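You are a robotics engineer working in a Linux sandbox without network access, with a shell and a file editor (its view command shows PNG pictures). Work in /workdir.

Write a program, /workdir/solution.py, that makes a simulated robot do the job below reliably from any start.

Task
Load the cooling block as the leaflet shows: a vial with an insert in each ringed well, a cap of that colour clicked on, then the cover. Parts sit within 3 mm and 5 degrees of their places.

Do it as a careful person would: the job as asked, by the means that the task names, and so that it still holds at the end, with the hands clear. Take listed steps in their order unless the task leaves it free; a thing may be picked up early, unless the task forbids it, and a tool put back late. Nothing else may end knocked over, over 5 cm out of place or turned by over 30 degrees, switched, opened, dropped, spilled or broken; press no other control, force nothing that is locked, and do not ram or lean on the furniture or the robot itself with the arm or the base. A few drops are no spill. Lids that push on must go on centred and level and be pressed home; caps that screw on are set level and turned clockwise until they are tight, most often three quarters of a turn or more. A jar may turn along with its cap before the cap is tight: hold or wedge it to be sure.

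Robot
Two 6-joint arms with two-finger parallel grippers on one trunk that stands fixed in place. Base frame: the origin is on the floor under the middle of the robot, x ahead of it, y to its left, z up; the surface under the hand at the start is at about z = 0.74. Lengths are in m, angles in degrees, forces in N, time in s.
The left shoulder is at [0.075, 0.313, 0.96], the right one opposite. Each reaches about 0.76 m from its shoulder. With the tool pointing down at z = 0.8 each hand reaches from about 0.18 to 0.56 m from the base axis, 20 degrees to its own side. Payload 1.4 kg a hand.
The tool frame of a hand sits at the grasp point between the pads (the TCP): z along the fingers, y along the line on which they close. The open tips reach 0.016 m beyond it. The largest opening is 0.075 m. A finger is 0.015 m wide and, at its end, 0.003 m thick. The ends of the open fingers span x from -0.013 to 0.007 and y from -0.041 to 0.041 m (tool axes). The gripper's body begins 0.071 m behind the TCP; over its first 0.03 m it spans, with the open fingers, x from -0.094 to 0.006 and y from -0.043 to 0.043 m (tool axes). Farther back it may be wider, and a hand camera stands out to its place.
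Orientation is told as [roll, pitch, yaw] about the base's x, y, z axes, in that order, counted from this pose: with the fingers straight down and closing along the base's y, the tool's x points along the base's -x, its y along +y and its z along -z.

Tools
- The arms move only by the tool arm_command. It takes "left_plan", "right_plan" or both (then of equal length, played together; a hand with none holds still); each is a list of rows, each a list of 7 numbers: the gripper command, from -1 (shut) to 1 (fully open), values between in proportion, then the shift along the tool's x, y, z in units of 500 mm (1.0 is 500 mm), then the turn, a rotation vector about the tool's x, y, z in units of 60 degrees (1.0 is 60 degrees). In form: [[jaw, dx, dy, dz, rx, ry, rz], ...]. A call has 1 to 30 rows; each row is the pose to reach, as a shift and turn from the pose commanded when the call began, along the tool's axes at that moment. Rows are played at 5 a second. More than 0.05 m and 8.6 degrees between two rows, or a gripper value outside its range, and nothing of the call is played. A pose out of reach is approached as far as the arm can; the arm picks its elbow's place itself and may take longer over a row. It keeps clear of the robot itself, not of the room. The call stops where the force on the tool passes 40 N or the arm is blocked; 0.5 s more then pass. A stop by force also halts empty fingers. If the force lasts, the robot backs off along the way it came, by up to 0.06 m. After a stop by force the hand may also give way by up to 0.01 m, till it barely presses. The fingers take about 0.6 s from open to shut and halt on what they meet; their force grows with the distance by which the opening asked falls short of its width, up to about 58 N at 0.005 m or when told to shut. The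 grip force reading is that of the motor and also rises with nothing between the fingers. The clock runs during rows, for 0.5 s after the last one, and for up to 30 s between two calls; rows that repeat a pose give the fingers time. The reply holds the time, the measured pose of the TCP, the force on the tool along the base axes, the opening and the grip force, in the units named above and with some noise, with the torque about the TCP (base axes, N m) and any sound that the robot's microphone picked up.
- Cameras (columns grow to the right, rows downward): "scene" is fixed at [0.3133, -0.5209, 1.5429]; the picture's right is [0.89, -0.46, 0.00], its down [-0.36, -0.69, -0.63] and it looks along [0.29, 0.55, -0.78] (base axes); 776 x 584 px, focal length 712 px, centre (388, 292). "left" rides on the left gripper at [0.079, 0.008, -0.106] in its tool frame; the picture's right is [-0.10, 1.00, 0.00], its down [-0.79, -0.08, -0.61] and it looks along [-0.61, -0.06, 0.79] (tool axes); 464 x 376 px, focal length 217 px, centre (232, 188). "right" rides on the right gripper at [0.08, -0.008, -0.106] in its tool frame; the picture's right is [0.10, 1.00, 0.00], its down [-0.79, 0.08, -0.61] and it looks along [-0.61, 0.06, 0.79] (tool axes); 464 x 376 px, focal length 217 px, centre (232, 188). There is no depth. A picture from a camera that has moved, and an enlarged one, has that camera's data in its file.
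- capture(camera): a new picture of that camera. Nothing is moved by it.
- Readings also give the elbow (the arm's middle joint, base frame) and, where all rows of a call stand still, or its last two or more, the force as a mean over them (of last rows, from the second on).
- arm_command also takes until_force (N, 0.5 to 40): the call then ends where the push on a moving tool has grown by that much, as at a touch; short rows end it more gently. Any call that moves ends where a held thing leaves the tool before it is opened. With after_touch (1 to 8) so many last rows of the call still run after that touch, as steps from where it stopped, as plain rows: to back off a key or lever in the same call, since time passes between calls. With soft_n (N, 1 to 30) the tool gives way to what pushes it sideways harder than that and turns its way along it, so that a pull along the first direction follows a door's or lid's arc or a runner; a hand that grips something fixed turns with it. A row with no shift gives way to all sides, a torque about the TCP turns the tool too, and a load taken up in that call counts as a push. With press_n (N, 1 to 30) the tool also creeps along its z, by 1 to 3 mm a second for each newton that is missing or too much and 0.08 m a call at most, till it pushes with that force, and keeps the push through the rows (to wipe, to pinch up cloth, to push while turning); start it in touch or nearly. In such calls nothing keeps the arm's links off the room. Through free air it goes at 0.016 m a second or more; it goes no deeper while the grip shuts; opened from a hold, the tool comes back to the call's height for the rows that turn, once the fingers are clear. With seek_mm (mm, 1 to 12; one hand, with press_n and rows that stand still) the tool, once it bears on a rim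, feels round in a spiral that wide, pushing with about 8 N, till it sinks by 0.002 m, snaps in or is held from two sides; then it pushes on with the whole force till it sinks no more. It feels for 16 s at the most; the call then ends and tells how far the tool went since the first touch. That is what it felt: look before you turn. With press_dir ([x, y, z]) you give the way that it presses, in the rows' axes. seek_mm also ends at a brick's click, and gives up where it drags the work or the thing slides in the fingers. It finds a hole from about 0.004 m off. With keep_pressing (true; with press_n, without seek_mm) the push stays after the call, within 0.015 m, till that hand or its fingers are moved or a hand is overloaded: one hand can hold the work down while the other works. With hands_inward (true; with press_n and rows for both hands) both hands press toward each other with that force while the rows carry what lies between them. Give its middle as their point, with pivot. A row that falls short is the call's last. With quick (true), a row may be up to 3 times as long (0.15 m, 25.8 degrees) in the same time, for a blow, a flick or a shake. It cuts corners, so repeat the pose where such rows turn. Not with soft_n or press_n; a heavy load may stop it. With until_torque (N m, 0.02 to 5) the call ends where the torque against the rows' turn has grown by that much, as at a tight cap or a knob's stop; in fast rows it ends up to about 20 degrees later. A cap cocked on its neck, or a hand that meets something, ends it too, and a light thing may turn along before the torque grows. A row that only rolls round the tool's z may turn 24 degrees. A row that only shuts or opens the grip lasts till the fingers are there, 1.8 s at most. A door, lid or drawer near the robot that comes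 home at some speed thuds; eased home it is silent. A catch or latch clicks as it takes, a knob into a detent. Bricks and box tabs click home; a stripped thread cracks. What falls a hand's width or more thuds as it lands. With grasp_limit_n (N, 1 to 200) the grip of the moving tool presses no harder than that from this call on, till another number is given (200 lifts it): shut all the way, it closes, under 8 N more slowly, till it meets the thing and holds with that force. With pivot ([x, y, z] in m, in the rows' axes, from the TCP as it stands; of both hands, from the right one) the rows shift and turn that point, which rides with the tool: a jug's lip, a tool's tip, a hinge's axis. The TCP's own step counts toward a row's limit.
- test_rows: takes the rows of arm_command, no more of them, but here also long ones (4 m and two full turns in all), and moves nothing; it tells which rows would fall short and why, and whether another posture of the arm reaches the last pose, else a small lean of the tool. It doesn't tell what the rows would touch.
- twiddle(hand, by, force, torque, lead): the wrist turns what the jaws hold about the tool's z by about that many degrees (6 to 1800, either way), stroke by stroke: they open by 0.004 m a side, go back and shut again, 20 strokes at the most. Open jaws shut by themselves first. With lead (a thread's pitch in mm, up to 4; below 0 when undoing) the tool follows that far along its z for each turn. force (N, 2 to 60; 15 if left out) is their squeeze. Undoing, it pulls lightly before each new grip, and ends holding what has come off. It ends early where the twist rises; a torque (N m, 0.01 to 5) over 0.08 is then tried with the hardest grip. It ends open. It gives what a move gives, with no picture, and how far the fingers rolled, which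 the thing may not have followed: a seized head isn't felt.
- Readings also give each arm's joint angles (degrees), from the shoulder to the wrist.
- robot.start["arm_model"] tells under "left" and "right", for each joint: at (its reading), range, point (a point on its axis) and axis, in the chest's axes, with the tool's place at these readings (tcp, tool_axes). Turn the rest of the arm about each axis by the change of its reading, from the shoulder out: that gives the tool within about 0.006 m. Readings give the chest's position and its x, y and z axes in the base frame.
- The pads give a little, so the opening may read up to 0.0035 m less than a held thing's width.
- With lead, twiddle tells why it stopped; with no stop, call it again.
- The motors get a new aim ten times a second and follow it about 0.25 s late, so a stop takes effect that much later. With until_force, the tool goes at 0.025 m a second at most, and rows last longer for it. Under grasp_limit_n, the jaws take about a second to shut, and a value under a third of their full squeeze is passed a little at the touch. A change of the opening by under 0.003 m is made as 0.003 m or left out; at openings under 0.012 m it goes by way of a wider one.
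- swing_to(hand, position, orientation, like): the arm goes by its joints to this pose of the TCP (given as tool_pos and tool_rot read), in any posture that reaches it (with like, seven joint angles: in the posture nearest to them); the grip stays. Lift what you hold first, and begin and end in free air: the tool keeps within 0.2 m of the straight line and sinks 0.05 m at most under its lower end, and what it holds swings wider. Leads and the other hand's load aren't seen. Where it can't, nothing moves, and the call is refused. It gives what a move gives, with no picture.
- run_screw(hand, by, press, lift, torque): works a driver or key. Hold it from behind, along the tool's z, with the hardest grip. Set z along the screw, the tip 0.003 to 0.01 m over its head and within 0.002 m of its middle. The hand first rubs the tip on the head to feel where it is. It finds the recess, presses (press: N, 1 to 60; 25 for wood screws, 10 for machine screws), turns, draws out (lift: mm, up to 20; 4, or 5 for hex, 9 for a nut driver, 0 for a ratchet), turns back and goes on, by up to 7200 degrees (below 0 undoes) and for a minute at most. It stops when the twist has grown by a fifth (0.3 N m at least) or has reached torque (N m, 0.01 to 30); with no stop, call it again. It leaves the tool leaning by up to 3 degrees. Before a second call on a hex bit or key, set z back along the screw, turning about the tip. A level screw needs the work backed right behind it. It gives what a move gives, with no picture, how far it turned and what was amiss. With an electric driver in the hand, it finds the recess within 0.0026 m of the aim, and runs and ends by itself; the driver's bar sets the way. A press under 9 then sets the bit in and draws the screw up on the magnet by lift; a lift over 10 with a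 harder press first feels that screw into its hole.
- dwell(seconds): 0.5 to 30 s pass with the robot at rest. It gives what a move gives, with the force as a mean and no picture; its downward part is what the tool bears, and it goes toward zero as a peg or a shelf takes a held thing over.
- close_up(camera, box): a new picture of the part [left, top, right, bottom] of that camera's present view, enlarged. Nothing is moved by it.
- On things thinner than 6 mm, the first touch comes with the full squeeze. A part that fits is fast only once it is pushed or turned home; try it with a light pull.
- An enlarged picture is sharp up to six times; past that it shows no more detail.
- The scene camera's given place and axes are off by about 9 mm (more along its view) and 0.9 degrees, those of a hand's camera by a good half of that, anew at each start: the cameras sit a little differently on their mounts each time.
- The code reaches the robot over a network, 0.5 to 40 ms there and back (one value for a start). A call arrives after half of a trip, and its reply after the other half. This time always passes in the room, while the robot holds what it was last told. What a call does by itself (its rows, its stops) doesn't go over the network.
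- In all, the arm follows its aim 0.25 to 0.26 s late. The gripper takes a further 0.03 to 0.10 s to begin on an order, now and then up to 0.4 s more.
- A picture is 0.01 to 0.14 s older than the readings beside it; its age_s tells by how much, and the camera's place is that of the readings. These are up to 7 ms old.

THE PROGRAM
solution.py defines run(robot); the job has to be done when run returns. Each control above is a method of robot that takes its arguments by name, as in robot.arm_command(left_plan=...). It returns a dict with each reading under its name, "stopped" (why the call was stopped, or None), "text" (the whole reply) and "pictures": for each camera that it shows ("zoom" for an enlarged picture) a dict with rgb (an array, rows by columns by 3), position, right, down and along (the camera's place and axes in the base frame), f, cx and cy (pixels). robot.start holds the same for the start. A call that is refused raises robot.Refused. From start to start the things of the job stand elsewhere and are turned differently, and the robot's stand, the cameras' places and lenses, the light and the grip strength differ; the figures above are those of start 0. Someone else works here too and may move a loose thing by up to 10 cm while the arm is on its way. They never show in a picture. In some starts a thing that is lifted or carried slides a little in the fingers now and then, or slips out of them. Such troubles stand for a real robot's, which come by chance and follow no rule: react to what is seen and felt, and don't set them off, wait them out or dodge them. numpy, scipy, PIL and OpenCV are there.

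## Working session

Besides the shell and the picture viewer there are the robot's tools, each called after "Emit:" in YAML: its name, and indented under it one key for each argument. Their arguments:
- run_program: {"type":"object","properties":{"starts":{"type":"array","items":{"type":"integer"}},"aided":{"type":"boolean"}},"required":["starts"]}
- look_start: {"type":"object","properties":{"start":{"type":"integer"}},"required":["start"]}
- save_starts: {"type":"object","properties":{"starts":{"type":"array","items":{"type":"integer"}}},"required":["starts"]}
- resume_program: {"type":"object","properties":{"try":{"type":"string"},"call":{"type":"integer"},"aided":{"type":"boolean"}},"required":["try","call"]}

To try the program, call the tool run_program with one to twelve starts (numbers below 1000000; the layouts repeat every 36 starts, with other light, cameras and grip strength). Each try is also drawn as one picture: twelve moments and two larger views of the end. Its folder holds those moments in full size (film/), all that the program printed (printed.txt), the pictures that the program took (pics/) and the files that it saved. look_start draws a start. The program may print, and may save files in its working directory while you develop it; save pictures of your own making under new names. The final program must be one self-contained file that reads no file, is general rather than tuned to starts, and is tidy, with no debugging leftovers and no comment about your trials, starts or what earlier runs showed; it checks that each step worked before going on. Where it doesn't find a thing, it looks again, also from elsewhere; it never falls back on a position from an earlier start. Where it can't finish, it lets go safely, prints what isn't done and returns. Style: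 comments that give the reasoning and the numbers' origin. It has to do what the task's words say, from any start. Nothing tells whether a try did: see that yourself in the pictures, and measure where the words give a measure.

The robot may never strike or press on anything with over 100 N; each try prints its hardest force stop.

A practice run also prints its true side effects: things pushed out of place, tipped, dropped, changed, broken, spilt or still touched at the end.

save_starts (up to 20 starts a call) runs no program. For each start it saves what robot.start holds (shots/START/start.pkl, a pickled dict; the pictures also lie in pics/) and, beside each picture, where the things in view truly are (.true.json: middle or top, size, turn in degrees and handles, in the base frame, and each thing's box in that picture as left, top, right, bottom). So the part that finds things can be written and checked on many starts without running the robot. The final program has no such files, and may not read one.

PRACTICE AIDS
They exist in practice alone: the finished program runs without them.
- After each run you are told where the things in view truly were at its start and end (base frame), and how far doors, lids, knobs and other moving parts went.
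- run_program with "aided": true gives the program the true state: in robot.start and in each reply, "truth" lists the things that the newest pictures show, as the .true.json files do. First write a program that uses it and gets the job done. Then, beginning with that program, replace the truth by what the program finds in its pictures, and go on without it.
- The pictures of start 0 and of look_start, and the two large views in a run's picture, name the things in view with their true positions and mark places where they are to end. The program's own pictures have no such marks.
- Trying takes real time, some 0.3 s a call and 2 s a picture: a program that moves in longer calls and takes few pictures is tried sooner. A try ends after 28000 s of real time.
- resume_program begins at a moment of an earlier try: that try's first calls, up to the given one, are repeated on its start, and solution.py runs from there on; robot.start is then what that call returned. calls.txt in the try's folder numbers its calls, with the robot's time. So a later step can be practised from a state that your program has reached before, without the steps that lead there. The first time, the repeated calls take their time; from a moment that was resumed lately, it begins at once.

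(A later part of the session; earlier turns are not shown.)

```bash
cd /workdir && cat src/g_parts.py src/h_bench.py
```

```text
# ---------------------------------------------------------------- the small parts

def has_colour(rgb, colour, strictness=1.0):
    """Where a picture has a part's colour; less strictly, also where shade or sheen dulls it."""
    if colour == "black":
        return rgb.max(-1) < 50 / strictness
    if colour == "grey":
        high, low = rgb.max(-1).astype(float), rgb.min(-1).astype(float)
        return (high - low < (0.24 - 0.1 * strictness) * high) & (high > 110 * strictness)
    if colour == "amber":  # glass mirrors the blue board towards its edges, which turns it a pale rose
        return coloured(rgb, "amber", 0.18) | (coloured(rgb, "rose", 0.1) & ~coloured(rgb, "rose", 0.45))
    return coloured(rgb, colour, strictness * {"red": 0.35, "yellow": 0.2, "green": 0.34}[colour])


def part_mask(view, kind, near):
    """The patches of a picture that have a kind's colour and aren't far too large for it."""
    scale = view.pixels_per_metre(near)
    rgb = display(view.light)
    mask = has_colour(rgb, kind.colour).astype(np.uint8)
    if kind.colour == "grey":  # mat and table are nearly grey too, but an insert is paler or greyer than its ground
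        brush = np.ones((int(16 * MM * scale) | 1,) * 2, np.uint8)
        paler, greyer = (cv2.morphologyEx(v, cv2.MORPH_TOPHAT, brush) for v in (rgb.min(2), rgb.min(2) / (rgb.max(2) + 1)))
        mask &= (paler > 20) | (greyer > 0.09)
    mask = cv2.morphologyEx(mask, cv2.MORPH_CLOSE, np.ones((3, 3)))
    _, labels, stats, _ = cv2.connectedComponentsWithStats(mask)
    area = stats[:, cv2.CC_STAT_AREA] / scale ** 2 / (2 * kind.radius * max(kind.length, 2 * kind.radius))
    return mask * ((area > 0.04) & (area < 5))[labels]


def axis_frame(axis, foot):
    return pose(turn(turn_between(UP, axis) if axis[2] > -0.999 else [np.pi, 0, 0]), foot)


class Kind:
    """A kind of part: a solid of revolution, given by its radius at each height. Sizes are given in mm.

    grip_height is where on its axis the pads take it, force how hard, depth how far the hand
    takes its foot past the rim of its place, eye_radius that of the septum or bore in its top.
    """

    def __init__(self, name, colour, profile, grip_height=0.0, force=0.0, depth=0.0, eye_radius=0.0):
        self.name, self.colour, self.force = name, colour, force
        self.heights, self.radii = np.array(profile).T * MM
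        self.length, self.radius = self.heights[-1], self.radii.max()
        self.grip_height, self.depth, self.eye_radius = grip_height * MM, depth * MM, eye_radius * MM
        self.topples_at = np.arctan2(self.radii[0], self.length / 2)

    def radius_at(self, h):
        return np.interp(h, self.heights, self.radii, left=0, right=0)

    def surface(self, spacing, inset=0.0):
        """Rings of points on its side, in its own frame."""
        h = np.linspace(inset, self.length - inset, int(self.length / spacing) + 2)
        return ((self.radius_at(h) - inset)[:, None, None] * circle(8) + h[:, None, None] * UP).reshape(-1, 3)


# Each is taken high enough for the fingertips to stay above what it goes into. A well is 18 mm
# deep; a cap needs about 15 N to snap on, so its grip must hold more than that by friction.
VIAL = Kind("vial", "amber", [(0, 6.8), (0.7, 7.35), (33, 7.35), (35.5, 6.7), (38, 5.4), (39.5, 5.4), (41, 6.15),
                              (43.5, 6.15), (45, 5.5)], grip_height=28, force=20, depth=17)
INSERT = Kind("insert", "grey", [(0, 2.4), (4, 3.95), (41, 3.95)], grip_height=36, force=20, depth=28, eye_radius=2.9)
CAPS = {colour: Kind(colour + " cap", colour, [(0, 7.8), (8, 7.8), (9, 7.0)], grip_height=6, force=40, depth=7.5,
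                     eye_radius=3.1) for colour in CAP_COLOURS}
STOCK = {VIAL: 3, INSERT: 3, **{cap: 1 for cap in CAPS.values()}}


class Part:
    """One part; its frame has the origin in the middle of its foot and z along its axis."""

    def __init__(self, kind, T, bench):
        self.kind, self.T, self.bench = kind, T, bench

    @property
    def axis(self):
        return self.T[:3, 2]

    @property
    def upright(self):
        return self.axis[2] > np.cos(20 * DEG)

    def at(self, height):
        return self.T[:3, 3] + height * self.axis

    @property
    def middle(self):
        return self.at(self.kind.length / 2)

    @property
    def top(self):
        return self.at(self.kind.length)

    def hull(self):
        return self.kind.surface(20 * MM)

    def rim_heights(self):
        """The heights of the lowest and the highest point of its foot."""
        hull = self.hull()
        z = apply(self.T, hull[hull[:, 2] < MM])[:, 2]
        return z.min(), z.max()

    def squared(self, foot):
        """The nearest pose in which it stands fit for its place, with its foot here."""
        return pose(turn(turn_between(self.axis, UP)) @ self.T[:3, :3], foot)

    def looks(self, light):
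        rgb = display(light)
        return 0.3 * has_colour(rgb, self.kind.colour) + 0.7 * has_colour(rgb, self.kind.colour, 0.45)

    def outline(self, T, view):
        kind = self.kind
        eye = apply(inverse(T), view.eye)
        # the two lines where the rays graze its side
        h = np.arange(0.6 * MM, kind.length - 0.3 * MM, 0.8 * MM)
        r = kind.radius_at(h)
        slope = (kind.radius_at(h + 0.1 * MM) - r) / (0.1 * MM)
        cosine = (r + slope * (eye[2] - h)) / max(norm(eye[:2]), 1e-6)
        grazed = np.abs(cosine) < 1
        h, r, slope = (np.tile(v[grazed], 2)[:, None] for v in (h, r, slope))
        angle = bearing(eye) + np.outer([-1, 1], np.arccos(cosine[grazed])).ravel()
        spokes = np.c_[np.cos(angle), np.sin(angle), 0 * angle]
        rows = [np.c_[r * spokes + h * UP, UP + slope * spokes, spokes - slope * UP]]
        # the arcs of its rims where one face is seen and the next is not
        spokes = circle(int(kind.radius / (0.14 * MM)))
        corners = np.c_[np.r_[0, kind.radii, 0], np.r_[0, kind.heights, kind.length]]
        faces = unit(np.diff(corners, axis=0))[:, ::-1] * [1, -1]
        for (radius, height), below, above in zip(corners[1:], faces, faces[1:]):
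            rim = radius * spokes + height * UP
            below, above = (n[0] * spokes + n[1] * UP for n in (below, above))
            turns = ((eye - rim) * below).sum(1) * ((eye - rim) * above).sum(1) < 0
            rows.append(np.c_[rim, np.cross(UP, spokes), unit(below + above)][turns])
        rows = np.concatenate(rows)
        # of these, only what doesn't lie before or behind the part itself
        beside = rows[:, :3] + 0.1 * MM * rows[:, 6:]
        rays = beside[:, None] + np.linspace(-1, 1, 61)[:, None] * kind.length * unit(eye - beside)[:, None]
        rows = rows[~(np.linalg.norm(rays[..., :2], axis=2) < kind.radius_at(rays[..., 2])).any(1)]
        # the near edge of the hole in its top; on the far side the hole's wall has the part's own colour
        if kind.eye_radius and unit(eye - kind.length * UP)[2] > 0.25:
            rows = np.r_[rows, np.c_[kind.eye_radius * spokes + kind.length * UP, np.cross(UP, spokes), -spokes][spokes @ eye > 0]]
        points = apply(T, rows[:, :3])
        points[:, 2] = np.maximum(points[:, 2], points[:, 2].min(initial=np.inf) + 1.5 * MM)  # what it rests on doesn't hide it
        rows = rows[~self.bench.covered(points, view.eye)]
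        return apply(T, rows[:, :3]), rows[:, 3:6] @ T[:3, :3].T, rows[:, 6:] @ T[:3, :3].T

    def fit(self, views, loose=1.0, height=0.5 * MM):
        """Fits the part to these views as it rests on something whose height is known so well."""
        shifts = np.array([2 * MM * loose, 2 * MM * loose, height])
        if abs(self.axis[2]) > 0.7:
            freedom = motions(np.eye(3), shifts, [0.7 * DEG, 0.7 * DEG, 0])
        else:  # it can slope only where its ends lie on different things
            slope = 6 * DEG * (np.ptp(self.bench.ground(np.array([self.at(0), self.top]))) > 0)
            freedom = motions(turn(UP * bearing(self.axis)), shifts, [0, slope, 7 * DEG])
        return fit_outline(self, self.T, views, freedom, self.middle, 4.5 * MM * loose)

    def refit(self, view, height):
        """Fits the part to one view; with more freedom if it doesn't show quite where it was."""
        moved = copy.copy(self)
        for loose in (0.7, 2.5, 0.7):
            fit = moved.fit([view], loose, height * max(loose, 1))
            moved.T = fit.T
            if fit.share > 0.75 and loose < 1:
                break
        return fit

    def fit_held(self, views, tool):
        """Fits the part as the pads hold it; with more freedom if it seems to have slid along them."""
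        best = Fit(self.T, [0], [999])
        for slide in (1, 3, 1):
            shifts, turns = np.array([1.5 * slide, 0.6, 1.5 * slide]) * MM, np.array([1, 2 * slide ** 1.5, 1]) * DEG
            fit = fit_outline(self, best.T, views, motions(tool[:3, :3], shifts, turns), self.at(self.kind.grip_height),
                              4 * MM * slide)
            if fit.evidence > best.evidence + 4:
                best = fit
            if slide == 1 and best.share > 0.85:
                break
        return best

    def reversed(self):
        return Part(self.kind, axis_frame(-self.axis, self.top), self.bench)

    def prism(self):
        """The room it takes, as seen from above."""
        r, along = self.kind.radius, flat(self.axis) * self.kind.length / 2
        top = max(self.at(0)[2], self.top[2]) + r * norm(flat(self.axis))
        if abs(self.axis[2]) > 0.7:
            return Prism(self.middle, bearing(along), [norm(along), 0], top, r)
        return Prism(self.middle, bearing(along), [norm(along), r], top)

# ---------------------------------------------------------------- the bench

class Prism:
    """A rectangle with rounded corners that stands on the table and has a level top."""

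    def __init__(self, middle, yaw, half, top, radius=0.0):
        self.frame = pose(turn(UP * yaw), flat(middle))
        self.half, self.top, self.radius = np.array(half), top, radius

    def beside(self, points):
        """Level distance from its side; below zero inside."""
        d = np.abs((points[..., :2] - self.frame[:2, 3]) @ self.frame[:2, :2]) - self.half
        return np.linalg.norm(np.maximum(d, 0), axis=-1) + np.minimum(d.max(-1), 0) - self.radius

    def gap(self, points):
        return np.maximum(self.beside(points), points[..., 2] - self.top)


BOARD_TOP_Z = TABLE_Z + 8 * MM
LEAFLET_LEAN = 24 * DEG  # it stands behind the block and the board, and leans back at least so far
HOLE_FLOOR_Z = BOARD_TOP_Z  # in the board's rails and in the block's wells alike


class Board:
    """The blue board; its frame lies on the plate's top, with x along the rails."""

    # Middle (y), half sizes, foot and top of the plate, the vials' rail and the inserts' rail.
    BOXES = np.array([[0, 67.4, 65.4, -8, 0], [36, 59.7, 13, 0, 14], [-8, 56.4, 9.5, 0, 16]]) * MM
    HOLES = {VIAL: np.array([[x, 36, 0] for x in (-45, 0, 45)]) * MM,
             INSERT: np.array([[x, -8, 0] for x in (-45, 0, 45)]) * MM}

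    def __init__(self, T):
        self.T = T

    def prisms(self, T=None):
        T = self.T if T is None else T
        return [Prism(apply(T, np.array([0, y, 0])), bearing(T[:3, 0]), [a, b], T[2, 3] + top)
                for y, a, b, _, top in self.BOXES]

    @staticmethod
    def looks(light):
        return coloured(display(light), "blue", 0.22).astype(float)

    def outline(self, T, view):
        eye, edges = apply(inverse(T), view.eye), []
        for y, a, b, foot, top in self.BOXES:
            corners = np.array([[a, y - b, 0], [a, y + b, 0], [-a, y + b, 0], [-a, y - b, 0]])
            for start, end in zip(corners, np.roll(corners, -1, axis=0)):
                out = unit(np.cross(end - start, UP))
                faces_eye = unit(eye - start) @ out
                if faces_eye > 0:
                    edges.append((start + foot * UP, end + foot * UP, out - UP))
                if faces_eye > 0.15 or (faces_eye <= 0 and foot < 0):  # a rail's far edge hardly shows
                    edges.append((start + top * UP, end + top * UP, out + UP))
        points, tangents, outward = straight_edges(T, edges, 3 * MM)
        seen = ~covered_by(self.prisms(T)[1:], points + 0.3 * MM * outward, view.eye)
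        return points[seen], tangents[seen], outward[seen]


def covered_by(prisms, points, eye):
    """Which points lie under or behind one of these prisms, seen from the eye."""
    hidden = np.zeros(points.shape[:-1], bool)
    for prism in prisms:
        rise = np.maximum(prism.top - points[..., 2:], 0) / np.maximum(eye[2] - points[..., 2:], 1e-3)
        for share in (0.5, 1.0):
            hidden |= (rise[..., 0] > 0) & (prism.beside(points + share * rise * (eye - points)) < 0)
    return hidden


def find_board(views, middle, half):
    """The blue board near middle, from its outline in these views; or None."""
    step = 1.0 * MM
    image, places = views[0].from_above(np.r_[middle[:2], BOARD_TOP_Z], half, step)
    blue = cv2.morphologyEx(coloured(image, "blue", 0.25).astype(np.uint8), cv2.MORPH_OPEN, np.ones((5, 5)))
    best, best_score = None, 0.35
    for contour in cv2.findContours(blue, cv2.RETR_EXTERNAL, cv2.CHAIN_APPROX_SIMPLE)[0]:
        (u, v), sides, angle = cv2.minAreaRect(contour)
        if min(sides) * step < 0.122 or max(sides) * step > 0.152:
            continue
        for quarter in range(4):
            T = pose(turn(UP * (angle + 90 * quarter) * DEG), places[0, 0] + np.array([u, v, 0]) * step)
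            freedom = motions(np.eye(3), [3 * MM, 3 * MM, 0], [0, 0, 2 * DEG])
            T = fit_outline(Board(T), T, views, freedom, T[:3, 3], 7 * MM).T
            score = np.mean([seen_from(Board(T), view)[1] for view in views])
            if score > best_score:
                best, best_score = Board(T), score
    return best


def seen_from(board, view):
    """The camera's pose that lays the board's outline on the picture, and how well it lies."""
    freedom = motions(np.eye(3), [1.2 * MM, 1.2 * MM, 0.8 * MM], [0.25 * DEG] * 3)
    fit = fit_outline(board, board.T, [view], freedom, view.eye + 0.13 * view.camera[:3, 2], 3 * MM)
    return board.T @ inverse(fit.T) @ view.camera, fit.share


class Bench:
    """What is known of the things on the table."""

    def __init__(self):
        self.block = None
        self.rings = {}  # for each colour, the number of the well that it rings
        self.board = None
        self.parts = []
        self.wall_x = np.inf

    def block_prisms(self):
        middle, yaw = self.block[:3, 3], bearing(self.block[:3, 0])
        return [Prism(middle, yaw, [71 * MM, 50 * MM], TABLE_Z + 8 * MM), Prism(middle, yaw, [64 * MM, 43 * MM], BLOCK_TOP_Z)]

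    def fixtures(self):
        return self.block_prisms() + (self.board.prisms() if self.board else [])

    def clearance(self, points, without=()):
        """The least gap between each set of points and all that stands on the table.

        A brush with the top of something heavy does no harm, so that gap counts more.
        """
        wall = (self.wall_x - points[..., 0]) * np.cos(LEAFLET_LEAN) + (points[..., 2] - TABLE_Z) * np.sin(LEAFLET_LEAN)
        gap = np.minimum(3 * (points[..., 2] - TABLE_Z), wall)
        for prism in self.fixtures():
            gap = np.minimum(gap, np.maximum(prism.beside(points), 3 * (points[..., 2] - prism.top)))
        for part in self.parts:
            if part not in without:
                gap = np.minimum(gap, part.prism().gap(points))
        return gap.min(-1)

    def before_leaflet(self, points):
        """The leaflet's drawings would pass for the things themselves."""
        return points[..., 0] < self.wall_x + 15 * MM

    def covered(self, points, eye):
        return covered_by(self.fixtures(), points, eye)

    def ground(self, points, radius=0.0):
        """The height of what a thing with a foot of this radius would rest on at these places."""
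        z = np.full(points.shape[:-1], TABLE_Z)
        for prism in self.fixtures():
            z = np.where(prism.beside(points) < radius, np.maximum(z, prism.top), z)
        return z

    def holes(self, kind):
        """The feet of the holes that take this kind of part."""
        feet = [apply(self.block, WELLS)] if kind in (VIAL, INSERT) else []
        if self.board and kind in Board.HOLES:
            feet.append(apply(self.board.T, Board.HOLES[kind]))
        return flat(np.concatenate(feet + [np.zeros((0, 3))])) + HOLE_FLOOR_Z * UP

    def postures(self, kind, places):
        """The ways a part can rest with its middle over these places: its axis, and its feet."""
        holes = self.holes(kind)[:, None] + np.r_[[0 * UP], 1.5 * MM * circle(6)]
        yield UP, np.r_[holes.reshape(-1, 3), flat(places) + self.ground(places, kind.radius / 2)[:, None] * UP]
        for axis in circle(24)[:12]:
            ends = places[:, None] + np.array([[-0.3], [0], [0.3]]) * kind.length * axis
            z = self.ground(ends).max(1) + kind.radius
            yield axis, flat(places) + z[:, None] * UP - kind.length / 2 * axis

    def search(self, kind, views, middle, half, count):
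        """Up to count parts of a kind near middle, by how their bodies cover that colour in all views."""
        masks = [np.dstack([part_mask(view, kind, middle), 1 - view.hidden]).astype(np.float32) for view in views]
        for mask, view in zip(masks, views):
            for ring in apply(self.block, WELLS[list(self.rings.values()), None] + 12 * MM * circle(12)):
                mask[..., 0] *= kind is VIAL or 1 - view.shadow(ring)  # a ring would pass for a cap
            for part in self.parts:
                mask[..., 0] *= part.kind is not kind or 1 - view.shadow(apply(part.T, kind.surface(8 * MM, -1.5 * MM)))
        g = np.arange(-half, half, 2 * MM)
        grid = flat(middle) + np.stack(np.meshgrid(g, g, [0.0]), -1)[:, :, 0]
        near = np.zeros(grid.shape[:2], bool)
        for height in {kind.radius, kind.length / 2}:
            points = grid + (self.ground(grid)[..., None] + height) * UP
            near |= sum(sample(cv2.dilate(mask, np.ones((5, 5))), view.project(points))[..., 0] > 0.5
                        for mask, view in zip(masks, views)) >= min(len(views), 2)
        near &= self.before_leaflet(grid)
        if kind is INSERT:  # the block's own grey would pass for one
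            near &= self.block_prisms()[0].beside(grid) > 4 * MM
        blinds = self.fixtures()[1:]

        def cover(points, blinds):
            """The shares of these points that are seen, and seen in colour."""
            seen = hits = 0
            for mask, view in zip(masks, views):
                hit, valid = np.moveaxis(sample(mask, view.project(points)), -1, 0)
                valid = valid * ~covered_by(blinds, points, view.eye)
                seen, hits = seen + valid.mean(1) / len(views), hits + (hit * valid).mean(1) / len(views)
            return seen, hits

        body = kind.surface(8 * MM, 0.8 * MM)
        halo = np.c_[body[:, :2] * 2.0, kind.length / 2 + (body[:, 2] - kind.length / 2) * 1.5]
        guesses = []
        for axis, feet in self.postures(kind, grid[near][:6000]):
            R = axis_frame(axis, 0 * UP)[:3, :3]
            if len(feet):
                seen, hits = cover(feet[:, None] + body[::3] @ R.T, blinds if axis is UP else [])
                share = hits / (seen + 0.03)
                guesses += [pose(R, feet[k]) for k in np.argsort(-share)[:250] if share[k] > 0.35]
        found, guesses = [], np.array(guesses)
        for _ in range(count + 3):
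            if not len(guesses) or len(found) == count:
                break
            (seen, hits), (around, spill) = (cover(shape @ guesses[:, :3, :3].swapaxes(1, 2) + guesses[:, None, :3, 3], blinds)
                                             for shape in (body, halo))
            score = hits / (seen + 0.05) - 0.7 * spill / (around + 0.05)
            if score.max() < 0.38:
                break
            # The outline decides between standing and lying there, and which end is which.
            middles = guesses[:, :3, 3] + kind.length / 2 * guesses[:, :3, 2]
            rivals = (np.linalg.norm(middles - middles[score.argmax()], axis=1) < 12 * MM) & (score > score.max() - 0.35)
            standing = guesses[:, 2, 2] > 0.5
            parts = [Part(kind, guesses[group][score[group].argmax()], self)
                     for group in (rivals & standing, rivals & ~standing) if group.any()]
            parts += [part.reversed() for part in parts if not part.upright or kind is not INSERT]
            # Each view is fitted on its own for that, since the cameras' places may disagree by millimetres.
            fits = [[part.fit([view], 1.5) for view in views] for part in parts]
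            k = np.argmax([sum(fit.evidence for fit in row) for row in fits])
            best = parts[k].fit(views)
            if sum(fit.agree.sum() for fit in fits[k]) > 0.6 * max(sum(fit.visible.sum() for fit in fits[k]), 40):
                found.append(Part(kind, best.T, self))
            guesses, score = guesses[~rivals], score[~rivals]
            for mask, view in zip(masks, views):
                mask[..., 0] *= 1 - view.shadow(apply(best.T, kind.surface(8 * MM, -1.0 * MM)))
            guesses = guesses[score > 0.2]
        return found
```

```bash
cd /workdir && cat src/h_cover.py src/i_grasps.py
```

```text
# ---------------------------------------------------------------- the cover

KNOB = Kind("knob", "black", [(0, 8.8), (18, 8.8)])
COVER = Kind("cover", None, [(0, 8.8), (71, 8.8)], grip_height=62.5, force=30, depth=18)  # the hand meets only the knob


class Cover(Part):
    """The clear cover, with x along its length."""

    HALF, HEIGHT, WALL = np.array([68, 47]) * MM, 53 * MM, 3 * MM
    looks = None

    def __init__(self, T, bench):
        super().__init__(COVER, T, bench)

    def corners(self, inset=0.0):
        return np.c_[(self.HALF - inset) * [[1, -1], [1, 1], [-1, 1], [-1, -1]], np.zeros(4)]

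    def hull(self):
        return np.r_[self.corners(), self.corners() + self.HEIGHT * UP]

    def squared(self, foot):
        yaw = bearing(self.T[:3, 0])
        return pose(turn(UP * (yaw + wrap(bearing(self.bench.block[:3, 0]) - yaw, np.pi))), foot)

    def knob(self, T=None):
        return Part(KNOB, (self.T if T is None else T) @ pose(np.eye(3), self.HEIGHT * UP), self.bench)

    def outline(self, T, view):
        """The walls' outer and inner edges both show; with the outer ones alone it could be fitted a wall off."""
        eye, edges = apply(inverse(T), view.eye), []
        for inset in (0, self.WALL):
            top, corners = (self.HEIGHT - inset) * UP, self.corners(inset)
            for start, end in zip(corners, np.roll(corners, -1, axis=0)):
                out = unit(np.cross(end - start, UP))
                edges.append((start + top, end + top, out + UP))
                if not inset:
                    edges.append((start, start + top, start))
                if inset or (eye - start) @ out > 0:
                    edges.append((start, end, out - UP))
        knob = self.knob(T)
        return tuple(np.r_[a, b[::2]] for a, b in zip(straight_edges(T, edges, 3 * MM), knob.outline(knob.T, view)))

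    def prism(self):
        return Prism(self.T[:3, 3], bearing(self.T[:3, 0]), self.HALF + 3 * MM, apply(self.T, self.hull())[:, 2].max())

    def fit_from(self, T, views, spread):
        """One fit from T. It is turned about its knob, whose place is known best."""
        freedom = motions(np.eye(3), spread[:3], spread[3:])
        return fit_outline(self, T, views, freedom, self.knob(T).middle, 2 * spread[0] + 0.1 * spread[3:].max())

    def fit(self, views, loose=1.0, height=1.5 * MM):
        """The best of several fits from round about, since its many parallel edges mislead a single one."""
        spread = np.r_[1.5 * MM * loose, 1.5 * MM * loose, height, [1.2 * DEG * loose] * 3]
        best = self.fit_from(self.T, views, spread)
        for k, x in enumerate(np.random.default_rng(0).normal(size=(12, 6))):
            start = nudged(self.T, x * spread, self.knob().middle) if k < 8 else nudged(best.T, 0.4 * x * spread)
            best = max(best, self.fit_from(start, views, 0.7 * spread), key=lambda fit: fit.evidence)
        return best

    def fit_held(self, views, tool):
        fit = self.fit(views, 0.8)
        return fit if fit.share > 0.6 else max(fit, self.fit(views, 2.5, 4 * MM), key=lambda fit: fit.evidence)


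def find_cover(views, middle, half, bench):
    """The cover near middle; or None. Its knob is what all views show as black at the same height."""
    step, dark = 1.0 * MM, []
    for view in views:
        image, places = view.from_above(np.r_[middle[:2], TABLE_Z + 69 * MM], half, step)
        grey = cv2.GaussianBlur(image.max(2), (0, 0), 2)
        around = cv2.morphologyEx(grey, cv2.MORPH_CLOSE, cv2.getStructuringElement(cv2.MORPH_ELLIPSE, (27, 27)))
        spot = cv2.GaussianBlur(1 - (grey + 10.0) / (around + 10.0), (0, 0), 3)
        dark.append(np.where(view.shows(view.project(places)), spot, np.nan))
    seen = (~np.isnan(dark)).sum(0)
    dark = np.where(seen >= min(len(views), 2), np.fmin.reduce(dark), 0)
    dark *= (bench.block_prisms()[0].beside(places) > 30 * MM) & bench.before_leaflet(places)
    peaks = np.argwhere((dark == ndimage.maximum_filter(dark, 25)) & (dark > 0.2))
    for v, u in sorted(peaks, key=lambda at: -dark[tuple(at)])[:3]:
        knob = Cover(pose(np.eye(3), places[v, u] - 62 * MM * UP), bench).knob()
        for view in views:  # one at a time, as the cameras' places disagree by some millimetres
            freedom = motions(np.eye(3), [2.5 * MM, 2.5 * MM, 0], [2 * DEG, 2 * DEG, 0])
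            foot = fit_outline(knob, knob.T, [view], freedom, knob.middle, 6 * MM).T[:3, 3] - Cover.HEIGHT * UP
            cover, spread = Cover(np.eye(4), bench), np.r_[[1.5 * MM] * 3, 2.5 * DEG, 2.5 * DEG, 4 * DEG]
            cover.T = max((cover.fit_from(pose(turn(UP * yaw * DEG), foot), [view], spread) for yaw in range(0, 180, 12)),
                          key=lambda fit: fit.evidence).T
            fit = cover.fit([view], 1.5)
            if fit.share > 0.68 and fit.agree.sum() > 200:
                return Cover(fit.T, bench)
    return None

# ---------------------------------------------------------------- choosing grasps

# Spots between the pads (x, z in mm) to lay on a part's axis, and what speaks against each.
# The last two lie near the tip's corners, for thin parts that lie on the table.
PAD_SPOTS = {(1, 13): 0.0, (3.5, 13): 1.0, (0, 10): 1.5, (-4, 14): 1.0, (3, 14): 1.5}
# At about 28 degrees of lean the fingers are narrowest about a standing part, the camera sees
# its foot and the arm reaches the far wells. Beyond the limits the hand's body meets the table.
BEST_LEAN, LEAST_LEAN, MOST_LEAN = 28 * DEG, -47 * DEG, 56 * DEG
# To press with 16 N at 35 degrees of lean, the aim must lead by 20 degrees; there the robot takes the arm for blocked.
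PRESSING_LEANS = {False: 34 * DEG, True: 39 * DEG}


def lean_of(tool):
    return np.arctan2(tool[:3, 2] @ np.cross(tool[:3, 1], UP), -tool[2, 2])


def azimuth_of(tool):
    return bearing(tool[:3, 1]) - np.pi / 2


def holding(grip, axis, foot, azimuth):
    """The tool's pose, turned towards azimuth, that gives a held part this axis and foot."""
    R = basis(axis, heading(azimuth + np.pi / 2)) @ basis(grip[:3, 2], np.array([0.0, 1.0, 0.0])).T
    return pose(R, foot - R @ grip[:3, 3])


def by_its_ends(grip):
    return abs(grip[1, 2]) > 0.7


class Grasp:
    """A way to take a part: the hand's azimuth and lean, the jaws' spare opening, and the spot on the pads.

    A part that lies at the limit of the reach may be met at a skew; the closing jaws turn it square.
    """

    def __init__(self, part, azimuth, lean, spare, spot, skew, cost):
        self.part, self.axes, self.skew, self.cost = part, leaning(azimuth, lean), skew, cost
        self.pad = np.array([spot[0], 0, spot[1]]) * MM
        self.ends = abs(self.axes[:, 1] @ part.axis) > 0.7
        kind = part.kind
        height = kind.grip_height if part.axis[2] > -0.7 else kind.length - kind.grip_height
        self.width, self.height = (kind.length, kind.length / 2) if self.ends else (2 * kind.radius, height)
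        self.opening = self.width + spare + 22 * MM * np.tan(abs(skew))

    @property
    def tool(self):
        """The tool's pose, for the part as it is now known to be."""
        axis, side = self.part.axis, self.axes[:, 1]
        along = (side @ axis) * axis
        R = turn(UP * self.skew) @ turn(turn_between(side, unit(along if self.ends else side - along))) @ self.axes
        return pose(R, self.part.at(self.height) - R @ self.pad)

    def grip_at(self, tool):
        """The part's pose in the tool's axes once the jaws have closed there, and have centred it."""
        grip = inverse(tool) @ nudged(self.part.T, np.r_[0 * UP, self.skew * UP], self.part.at(self.height))
        grip[1, 3] -= apply(grip, self.height * UP)[1]
        return grip

    @property
    def grip(self):
        return self.grip_at(self.tool)

    def gap(self):
        return self.part.bench.clearance(apply(self.tool, hand_points(self.opening)), without=[self.part])


def grasps_for(arm, part):
    """The grasps on a part that keep clear of everything else."""
    natural = bearing(part.middle - arm.shoulder)
    if abs(part.axis[2]) > 0.7:
        ways, spots = [(swing * DEG, 0.0) for swing in range(-100, 101, 10)], list(PAD_SPOTS)[:2]
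        leans = (10, 20, 24, 28, 32, 36, 40, 44, 48) if part.axis[2] > 0 else (-35, 35, 45)
    else:  # across it, or by its ends where it lies too close along something
        swings, spots = wrap(bearing(part.axis) - natural + np.arange(4) * np.pi / 2), list(PAD_SPOTS)
        ways = [(swing, 0.0) for swing in swings] + [(swing, -np.sign(swing) * 18 * DEG) for swing in swings[::2]]
        leans = (-35, -20, 0, 20, 28, 35, 40, 45)
    grasps = [Grasp(part, natural + swing, lean * DEG, spare * MM, spot, skew,
                    (abs(swing) / 60 + abs(lean * DEG - BEST_LEAN) / 12 + abs(skew) / 6) / DEG + (10 - spare) / 3 + PAD_SPOTS[spot])
              for swing, skew in ways if abs(swing + skew) < 108 * DEG for lean in leans for spot in spots for spare in (10, 6)]
    hands = {opening: hand_points(opening) for opening in {grasp.opening for grasp in grasps}}
    gaps = part.bench.clearance(np.array([apply(grasp.tool, hands[grasp.opening]) for grasp in grasps]), without=[part])
    for grasp, gap in zip(grasps, gaps):
        grasp.cost += np.interp(gap / MM, [-1, 0, 2, 4.5], [30, 7, 2.5, 0])  # a few times the arm's scatter is room enough
    return [grasp for grasp, gap in zip(grasps, gaps) if gap > -1 * MM]


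def depth_for(part, tool, grip):
    """How far a held part can go in before the fingertips meet the rim."""
    if part.kind not in (VIAL, INSERT):
        return part.kind.depth
    hand = hand_points(2 * part.kind.radius)
    tips = apply(tool, hand[hand[:, 2] > 0])[:, 2].min()
    return min(part.kind.depth, tips - (tool @ grip)[2, 3] - 1.5 * MM)


def way_in(arm, part, grip, mouth, host, strained):
    """A pose of the tool that holds the part at its place's mouth, and can take it in from there; or None.

    The hand keeps near the arm's own direction, which leaves room for the other hand to watch.
    Unless it may be strained, the elbow stays well bent: stretched, the arm scatters twice as much.
    """
    natural = bearing(mouth - arm.shoulder)
    if part.kind is COVER:
        tools = [part.squared(mouth) @ pose(turn(UP * half), 0 * UP) @ inverse(grip) for half in (0, np.pi)]
        tools = [T for T in tools if abs(wrap(azimuth_of(T) - natural - 10 * DEG)) < (55 if strained else 30) * DEG]
    else:
        swings = [] if by_its_ends(grip) else (5, -5, 15, -15, -30, -45, -60)
        tools = [holding(grip, UP, mouth, natural + swing * DEG) for swing in swings]
    hand = hand_points(2 * part.kind.radius + 8 * MM)
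    for T in tools:
        if not 12 * DEG < lean_of(T) < (PRESSING_LEANS[strained] if part.kind in CAPS.values() else MOST_LEAN):
            return None
        depth = depth_for(part, T, grip)
        gap = part.bench.clearance(apply(T, hand) - depth * UP, without=[part, host])
        if depth > 0.4 * part.kind.depth and gap > 2 * MM and arm.reaches(T, (15 if strained else 34) * DEG):
            return T
    return None


def ways_down(arm, part, grip, lean, spot):
    """Ranked poses of the tool that set a held part down at a spot.

    The best stand it up; it may be let go at a slant from which it rights itself. The next lay it
    across the arm's direction, where it can be taken from either end. The last keeps the hand's lean.
    """
    kind, natural = part.kind, bearing(spot - arm.shoulder)
    ways = [(2, pose(leaning(natural, lean), spot))]
    if kind is COVER:
        ways += [(0, part.squared(spot) @ pose(turn(UP * half), 0 * UP) @ inverse(grip)) for half in (0, np.pi)]
    elif not by_its_ends(grip):
        swings = [natural + swing * DEG for swing in (0, -30, 30, -60, 60, -85, 85)]
        goals = [(0, azimuth, np.pi / 2 + share * kind.topples_at) for share in (0, 0.2, -0.2, 0.4, -0.4)
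                 for azimuth in swings if kind.topples_at > 10 * DEG]
        goals += [(1, azimuth, end + slant * DEG) for slant in (0, 10, -10) for azimuth in swings[-2:] for end in (0, np.pi)]
        ways += [(rank, holding(grip, np.cos(rise) * heading(azimuth) + np.sin(rise) * UP, spot, azimuth))
                 for rank, azimuth, rise in goals]
    for rank, T in ways:
        if LEAST_LEAN < lean_of(T) < MOST_LEAN:
            body = apply(T @ grip, part.hull())
            yield rank, shifted(T, spot - flat(body.mean(0)) - body[:, 2].min() * UP)


def way_down(arm, part, grip, lean, spots, worst=2):
    """The best of these ways, up to this rank, that is in reach and keeps clear of other things; or None."""
    hand = hand_points((part.kind.length if by_its_ends(grip) else 2 * part.kind.radius) + 10 * MM)
    ways = [way for spot in spots for way in ways_down(arm, part, grip, lean, spot)]
    # Among equals, those come last that bring the wrist over towards the other arm.
    for rank, T in sorted(ways, key=lambda way: (way[0], (wrist_of(way[1]) - way[1][:3, 3])[1] / arm.shoulder[1] < -0.2)):
        points = np.r_[apply(T, hand), apply(T @ grip, part.hull())]
        tips_clear = points[:, 2].min() > TABLE_Z - (2 if rank < 2 else 20) * MM  # it falls by what they lack
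        points[:, 2] = np.maximum(points[:, 2], TABLE_Z + 5 * MM)
        if rank <= worst and tips_clear and part.bench.clearance(points, without=[part]) > 10 * MM and arm.reaches(T):
            return T
    return None
```

```bash
cd /workdir && cat src/j_lookout.py; cat dev.py harness.py build.sh
```

```text
# ---------------------------------------------------------------- finding things

class Lookout:
    """The two hands as cameras, and what they have found."""

    def __init__(self, robot):
        self.robot = robot
        self.left, self.right = Arm(robot, "left"), Arm(robot, "right")
        self.bench = Bench()
        self.loaded = {}  # for each colour, the parts that are in its well, from the bottom up
        self.watcher = None  # the arm that is parked to watch the block

    def log(self, *a):
        pass

    def other(self, arm):
        return self.right if arm is self.left else self.left

    def beside_block(self, x, y):
        return flat(self.bench.block[:3, 3]) + [x, y, TABLE_Z]

    # -- placing the cameras

    def visit(self, arm, point, swing, lean):
        """Swings the TCP to a point, turned by swing from the arm's own direction and leaning as the reach needs."""
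        for more in (0, 5, 10, 15, 20):
            T = pose(leaning(bearing(point - arm.shoulder) + swing * DEG, (lean + more) * DEG), point)
            if arm.joints_for(T) is not None:
                self.make_room(arm, T)
                try:
                    self.leave_for(arm, T)
                    return True
                except self.robot.Refused:
                    break
        return False

    def leave_for(self, arm, T):
        if arm is self.watcher:
            self.watcher = None
        arm.rise()
        arm.swing(T)

    def park(self, arm):
        """High up before its own shoulder, out of the way."""
        self.leave_for(arm, pose(leaning(0, 15 * DEG), [0.36, 1.1 * arm.shoulder[1], 0.96]))

    def make_room(self, arm, T):
        """Parks the other arm if this one would come near it at T; the wrists' motors stand far out."""
        other, hand = self.other(arm).tool, hand_points(FULL_OPENING)[::6]
        hands = np.linalg.norm(apply(T, hand)[:, None] - apply(other, hand), axis=2).min()
        if hands < 0.08 or norm(wrist_of(T) - wrist_of(other)) < 0.29:
            self.park(self.other(arm))

    def watch(self, arm):
        """Parks a hand low beside the block, where it sees the wells from another side than the working hand."""
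        if self.watcher is not arm:
            side = np.sign(arm.shoulder[1])
            T = pose(leaning(-side * 35 * DEG, 33 * DEG), self.beside_block(-0.153, side * 0.116) + 0.106 * UP)
            self.make_room(arm, T)
            self.leave_for(arm, T)
            arm.set_jaws(FULL_OPENING)  # clears its camera's view
            self.sight(arm)
            self.watcher = arm

    def views_of(self, arm, middle, half):
        """Pictures of a place from three sides."""
        ahead = heading(bearing(middle - arm.shoulder))
        views = []
        for side in (0, -1, 1):
            point = middle + 0.17 * UP - 0.02 * ahead + side * 0.06 * np.cross(UP, ahead)
            if self.visit(arm, point, -25 * side, 3) or self.visit(arm, point - 0.06 * ahead, -20 * side, 10):
                views.append(self.look(arm, middle, half))
        return views

    def look(self, arm, point, half):
        """A close-up in which what either hand covers is marked as hidden."""
        view = arm.look(point, half)
        self.other(arm).hide_hand(view, self.other(arm).tool)
        return view

    # -- the block and the arms' errors

    def spot_block(self, arm, about):
        """Looks down from high up till the block's wells and its three rings show.

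        Gives its pose and rings, and the view with the camera's pose as that block shows it.
        """
        side = np.sign(arm.shoulder[1])
        for x, y in ((-0.07, 0.12), (-0.09, 0.0), (-0.05, 0.22), (-0.15, 0.05)):
            point = np.array([about[0] + x, about[1] + side * y, 0.95])
            for across in (-0.12, 0.0, -0.24) if self.visit(arm, point, 5 * side, 5) else ():
                middle = np.array([point[0] + 0.08, point[1] + side * across, BLOCK_TOP_Z])
                view = self.look(arm, middle, 0.16)
                found = find_block(view, middle, 0.16)
                if found:
                    block, spots, wells = found
                    arm.trust(view, camera_from_spots(view, spots, wells, block))
                    view = self.look(arm, block[:3, 3], 0.09)
                    camera = register(view, block, slack=6 * MM)
                    if camera is not None:
                        view.camera = camera
                        rings = ring_colours(view, block)
                        if len(set(rings.values())) == 3:
                            return block, rings, view
                    arm.bias = np.eye(4)
        raise Trouble("the block with its three rings wasn't found")

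    def sight(self, arm):
        """One sighting of the block for the arm's error model; tells whether there was one."""
        block, rings = self.bench.block, self.bench.rings
        for half in (0.09, 0.13) if arm.sightings else (0.13, 0.1, 0.17):
            view = self.look(arm, block[:3, 3], half)
            found = find_block(view, block[:3, 3], 0.16) if len(arm.sightings) < 4 else None
            if found:  # the model may still miss by more than a well's pitch
                view.camera = camera_from_spots(view, found[1], found[2] * np.sign(found[0][:3, 0] @ block[:3, 0]), block)
            view.camera = self.registered(view, 6 * MM)
            if view.camera is not None:
                arm.learn(view.q, view.camera)
                if len(arm.sightings) < 4:
                    arm.cast = arm.cast * colour_cast(view, block)
                return True
        self.log("no sighting", arm.side)
        return False

    def registered(self, view, slack):
        """The true pose of a view's camera as the block shows it; None if the block doesn't show where it should."""
        bench, first, hidden = self.bench, view.camera, view.hidden
        for part in bench.parts + [arm.held for arm in (self.left, self.right) if arm.held]:
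            if part.kind is not COVER:
                view.hide(apply(part.T, part.hull()), 1.0 * MM)
        view.camera = camera = register(view, bench.block, bench.rings.values(), slack)
        agree = camera is not None and rings_agree(view, bench.block, bench.rings)
        view.camera, view.hidden = first, hidden
        return camera if agree else None

    def find_fingers(self, arm):
        """Finds where the fingertips truly are before the camera; tells whether they showed."""
        view = arm.look(apply(arm.tool, np.array([0, 0, 8 * MM])), 0.052)
        view.camera, view.hidden[:] = arm.mount, 0
        freedom = motions(np.eye(3), [5 * MM] * 3, [0, 0, 0.4 * DEG])
        fit = fit_outline(Fingers(arm.width), np.eye(4), [view], freedom, np.zeros(3), 11 * MM)
        self.log("fingers", arm.side, fit.share, difference(fit.T, np.eye(4)) * 1000)
        if fit.share > 0.7:
            arm.seat = inverse(fit.T) @ arm.mount
        return fit.share > 0.7

    def calibrate(self, arm, stances):
        """Shows the arm the block from several stances, coming lower as its errors become known."""
        fingers = False
        for offset, swing, lean in stances:
            point = self.bench.block[:3, 3] + offset
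            point[2] = max(point[2], 0.93 - 0.04 * len(arm.sightings))
            if self.visit(arm, point, swing, lean):
                self.sight(arm)
                fingers = fingers or (lean > 20 and self.find_fingers(arm))  # leaning, they show against the leaflet
        if len(arm.sightings) < 3 or not fingers:
            raise Trouble(f"the {arm.side} hand's true place couldn't be measured")

    def get_bearings(self):
        """Finds the block, and measures both arms against it."""
        bench = self.bench
        for arm in (self.right, self.left):
            arm.sightings, arm.errors = [], 0 * arm.errors
        self.park(self.right)
        bench.block, bench.rings, view = self.spot_block(self.left, (0.51, 0.0))  # the middle of what both arms reach
        self.left.learn(view.q, view.camera)
        self.calibrate(self.left, [((-0.05, 0.06, 0.12), 0, 20), ((-0.03, 0, 0.08), -15, 32), ((-0.03, 0.03, 0.08), 25, 28),
                                   ((-0.18, 0.12, 0.08), 0, 20), ((0, 0.22, 0.08), -45, 25), ((-0.05, 0.2, 0.16), -25, 5)])
        bench.block = self.left.rebase() @ bench.block
        bench.wall_x = bench.block[0, 3] + 0.095
        self.log("block", bench.block[:3, 3] * 1000, bearing(bench.block[:3, 0]) / DEG, len(self.left.sightings))
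        self.calibrate(self.right, [((-0.1, -0.1, 0.18), 0, 10), ((-0.08, -0.07, 0.13), 0, 25), ((-0.05, -0.17, 0.14), 25, 10),
                                    ((-0.03, 0, 0.1), -15, 34), ((-0.08, -0.05, 0.1), 20, 30)])

    def follow_block(self, arm):
        """Makes sure of the block's place; if it has been moved, what stands in it has gone with it."""
        bench = self.bench
        self.watch(arm)
        if self.registered(self.look(arm, bench.block[:3, 3], 0.09), 3 * MM) is not None:
            return
        block, rings, view = self.spot_block(arm, bench.block[:3, 3])
        block = arm.camera_at(view.q)[0] @ inverse(view.camera) @ block
        turned = 0 if rings == bench.rings else np.pi  # its frame may have come out the other way round
        block = pose(turn(UP * (bearing(block[:3, 0]) + turned)), flat(block[:3, 3]) + BLOCK_TOP_Z * UP)
        self.log("block moved", difference(block, bench.block) * 1000)
        for part in sum(self.loaded.values(), []):
            part.T = block @ inverse(bench.block) @ part.T
        bench.block, arm.bias = block, np.eye(4)

    def look_both(self, arm, point, half):
        """Close-ups of a point over the block from both hands, each placed by the wells that it shows."""
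        views, placed = [], 0
        for camera_arm in (arm, self.other(arm)):
            view = self.look(camera_arm, point, half)
            camera = self.registered(view, 3 * MM)
            if camera is None:
                camera = self.registered(view, 7 * MM)
            if camera is not None:
                camera_arm.trust(view, camera)
                placed += 1
            else:
                self.log("no registration", camera_arm.side)
            views.append(view)
        if not placed:
            raise Trouble("the block isn't where it was")
        return views

    # -- the loose things

    def loose(self, kind):
        return [part for part in self.bench.parts if part.kind is kind and part not in sum(self.loaded.values(), [])]

    def anchor(self, arm, view, point):
        """Places a view of a point on or beside the board by the board's outline; tells whether that showed."""
        board = self.bench.board
        if not board or board.prisms()[0].beside(point) > 30 * MM:
            return False
        freedom = motions(np.eye(3), [3 * MM, 3 * MM, 1.5 * MM], [0.3 * DEG, 0.3 * DEG, 1.2 * DEG])
        fit = fit_outline(board, board.T, [view], freedom, board.T[:3, 3], 9 * MM)
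        self.log("board", fit.share, fit.visible, difference(fit.T, board.T) * 1000)
        if fit.share < 0.5 or fit.agree.sum() < 40:
            return False
        arm.trust(view, board.T @ inverse(fit.T) @ view.camera)
        return True

    def forget_board(self):
        """Strikes out the board and all that was noted on it."""
        bench = self.bench
        if bench.board:
            plate, bench.board = bench.board.prisms()[0], None
            bench.parts = [part for part in bench.parts if part.kind is COVER or plate.beside(part.middle) > 0]

    def survey(self, middle):
        """Looks for the missing small parts round middle. If the board is there, all on and near it is noted anew."""
        bench, half = self.bench, 0.15
        views = self.views_of(self.left, middle, half + 0.02)
        if not views:
            return
        board = find_board(views, middle, half + 0.01)
        if board:
            self.forget_board()
            bench.board = board
        for view in views:
            camera, share = seen_from(board, view) if board else (None, 0)
            camera = camera if share > 0.5 else self.registered(view, 5 * MM)
            view.camera = view.camera if camera is None else camera
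        for kind, count in STOCK.items():
            for part in self.loose(kind):
                if board and np.abs(part.middle - middle)[:2].max() < half - 0.02:
                    bench.parts.remove(part)
            missing = count - sum(part.kind is kind for part in bench.parts)
            bench.parts += bench.search(kind, views, middle, half, missing) if missing > 0 else []
        self.log("survey", middle, bool(board), [(p.kind.name, round(p.axis[2], 1), p.middle.round(3).tolist())
                                                 for kind in STOCK for p in self.loose(kind)])

    def survey_for_cover(self, middle):
        views = self.views_of(self.right, middle + 0.04 * UP, 0.19)
        cover = find_cover(views, middle, 0.17, self.bench) if views else None
        self.bench.parts += [cover] if cover else []
        self.log("cover", middle, cover and (cover.T[:3, 3] * 1000, bearing(cover.T[:3, 0]) / DEG, np.arccos(cover.axis[2]) / DEG))

    def find(self, kind, last_seen=None):
        """The loose parts of a kind. If there is none, the table is searched from the likeliest place outwards."""
        side = -1 if kind is COVER else 1  # the small parts are laid out to the block's left, the cover to its right
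        places = [self.beside_block(x, side * y) for x, y in
                  ((0, 0.2), (0, 0.02), (-0.18, 0.12), (-0.04, 0.17), (-0.05, 0.34), (-0.18, -0.1), (-0.18, 0.34), (0, -0.15))]
        survey = self.survey_for_cover if kind is COVER else self.survey
        if last_seen is not None:
            survey(flat(last_seen) + TABLE_Z * UP)
        for middle in places:
            if not self.loose(kind):
                survey(middle)
        if not self.loose(kind):
            raise Trouble(f"no {kind.name} was found")
        return self.loose(kind)
"""dev wrapper: logging, overlays, checkpoints"""
import traceback,time,os,re,pickle,copyreg,builtins
import numpy as np,cv2
import core,harness,viz
np.set_printoptions(precision=2,suppress=True,linewidth=200)
KINDS={k.name:k for k in [*core.STOCK,core.COVER,core.KNOB]}
def kind(n): return KINDS[n]
copyreg.pickle(core.Kind,lambda k:(kind,(k.name,)))
def fmt(a):
    if isinstance(a,(float,np.floating)): return f'{a:.3g}' if abs(a)<1 else f'{a:.1f}'
    return re.sub(r'np.float\d+\(([-\d.e]+)\)',lambda m:f'{float(m.group(1)):.3g}',str(a))
def hook(robot,out='.'):
    f=open(out+'/log.txt','w')
    def log(self,*a): print(f'[{getattr(robot,"n",0)}]',*map(fmt,a),file=f,flush=True)
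    core.Lookout.log=log
    if not hasattr(core,'_fo'): core._fo=core.fit_outline; core._cf=core.Cover.fit
    os.makedirs(out+'/fits',exist_ok=True); cnt=[0]
    def show(shape,fit,views):
        ims=[viz.draw(v,[(shape.outline(fit.T,v)[0],(0,255,255))],1.5) for v in views]; cnt[0]+=1
        cv2.imwrite(f'{out}/fits/{getattr(robot,"n",0):04d}_{cnt[0]:03d}.jpg',np.hstack(ims)[...,::-1],[cv2.IMWRITE_JPEG_QUALITY,80])
    def fit_outline(shape,T,views,*a,**k):
        fit=core._fo(shape,T,views,*a,**k)
        if len(views)<=2 and not isinstance(shape,(core.Board,core.Cover)): show(shape,fit,views)
        return fit
    def cfit(self,views,*a,**k):
        fit=core._cf(self,views,*a,**k); show(self,fit,views); return fit
    core.fit_outline=fit_outline; core.Cover.fit=cfit
    return f
def bind(job,r):
    job.robot=job.left.robot=job.right.robot=r
def dump(job,r,k):
    bind(job,None); pickle.dump((job,k),open(f'ck_{k}_{r.n}.pkl','wb')); bind(job,r)
def run(robot,ck=None,steps=None,then=None):
    r=harness.Logged(robot); f=hook(r); data=record(r); t0=time.time(); job=None
    try:
        if ck:
            job,k0=pickle.load(open(ck,'rb')); bind(job,r); r.n=int(ck.split('_')[-1][:-4])
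        else:
            job=core.Job(r); job.prepare(); k0=0
        if then: then(job,r)
        for k,step in enumerate(job.steps()):
            if k<k0 or (steps is not None and k not in steps): continue
            dump(job,r,k); job.log('#### step',k,step[0],round(time.time()-t0)); job.complete(*step)
        print('done',r.n,round(time.time()-t0))
    except Exception: print(traceback.format_exc()[-500:]); traceback.print_exc(file=f)
    finally:
        try:
            if job: job.finish()
        except Exception: print(traceback.format_exc()[-300:])
        r.save(); f.close(); pickle.dump(data,open('fits.pkl','wb'))

# ---- a data set of fits, for tuning offline
import copy
def record(robot):
    data=[]; depth=[0]
    if not hasattr(core,'_orig'): core._orig={(c,n):c.__dict__[n] for c,n in ((core.Part,'fit'),(core.Part,'fit_held'),(core.Cover,'fit_held'),(core.View,'__init__'))}
    def init(self,*a): core._orig[core.View,'__init__'](self,*a); self.call=(robot.n,a[2] if len(a)>2 else 1.0)
    core.View.__init__=init
    def wrap(cls,name,f):
        def g(self,views,*a,**k):
            import sys
            who=sys._getframe(1).f_code.co_name
            before=copy.copy(self); before.bench=copy.copy(self.bench); before.bench.parts=[]; before.bench.board=copy.copy(self.bench.board)
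            vs=[(v.call,v.camera.copy(),np.packbits(v.hidden>0)) for v in views]
            depth[0]+=1
            try: fit=f(self,views,*a,**k)
            finally: depth[0]-=1
            if not depth[0] and who in ('look_at','measure','confirm'): data.append(dict(n=robot.n,who=who,name=name,part=before,views=vs,a=a,k=k,fit=fit))
            return fit
        setattr(cls,name,g)
    for (c,n),f in core._orig.items():
        if c is not core.View: wrap(c,n,f)
    wrap(core.Cover,'fit',core.Cover.fit)
    return data
def views_of(replay,item):
    vs=[]
    for call,cam,hid in item['views']:
        call,cast=call if isinstance(call,tuple) else (call,1.0)
        v=core.View(replay.reply(call-1)['pictures']['zoom'],cam,cast); v.hidden=np.unpackbits(hid)[:v.hidden.size].reshape(v.hidden.shape); vs.append(v)
    return vs
"""dev only: logs calls, so that a try can be replayed offline"""
import pickle,time,zlib,cv2,numpy as np
def pack(r):
    if not isinstance(r,dict) or not r.get('pictures'): return r
    r=dict(r); r['pictures']={k:{**p,'rgb':None} for k,p in r['pictures'].items()}; return r
class Logged:
    def __init__(s,robot):
        s._r=robot; s.Refused=robot.Refused; s.start=robot.start; s.log=[]; s.n=0
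    def __getattr__(s,name):
        def call(**kw):
            s.n+=1
            try: r=getattr(s._r,name)(**kw)
            except s.Refused as e:
                s.log.append((name,kw,('refused',str(e)))); raise
            s.log.append((name,kw,pack(r))); return r
        return call
    def save(s,extra=None): pickle.dump((s.start,s.log,extra),open('calls.pkl','wb'))
class Refused(Exception): pass
class Replay:
    Refused=Refused
    def __init__(s,d):
        import glob
        s.d=d; s.start,s.log,s.extra=pickle.load(open(d+'/calls.pkl','rb')); s.n=0
        s.files=[f for f in sorted(glob.glob(d+'/pics/*.png'),key=lambda f:int(f.split('/')[-1].split('_')[0])) if not f.split('/')[-1].startswith('000_')]
        s.files=s.files[len(s.files)-sum(len(r.get('pictures') or {}) for _,_,r in s.log if isinstance(r,dict)):]
        k=0; s.index={}
        for i,(n,kw,r) in enumerate(s.log):
            if isinstance(r,dict) and r.get('pictures'): s.index[i]=s.files[k]; k+=1
    def reply(s,i):
        n,kw,r=s.log[i]
        if isinstance(r,tuple): raise Refused(r[1])
        if i in s.index:
            r=dict(r); r['pictures']={k:{**p,'rgb':cv2.imread(s.index[i])[...,::-1].copy()} for k,p in r['pictures'].items()}
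        return r
    def __getattr__(s,name):
        def call(**kw):
            if s.n>=len(s.log) or s.log[s.n][0]!=name: raise EOFError(f'replay diverged at {s.n}: {name}')
            s.n+=1; return s.reply(s.n-1)
        return call
#!/bin/bash
cd /workdir; cat src/*.py > core.py
```

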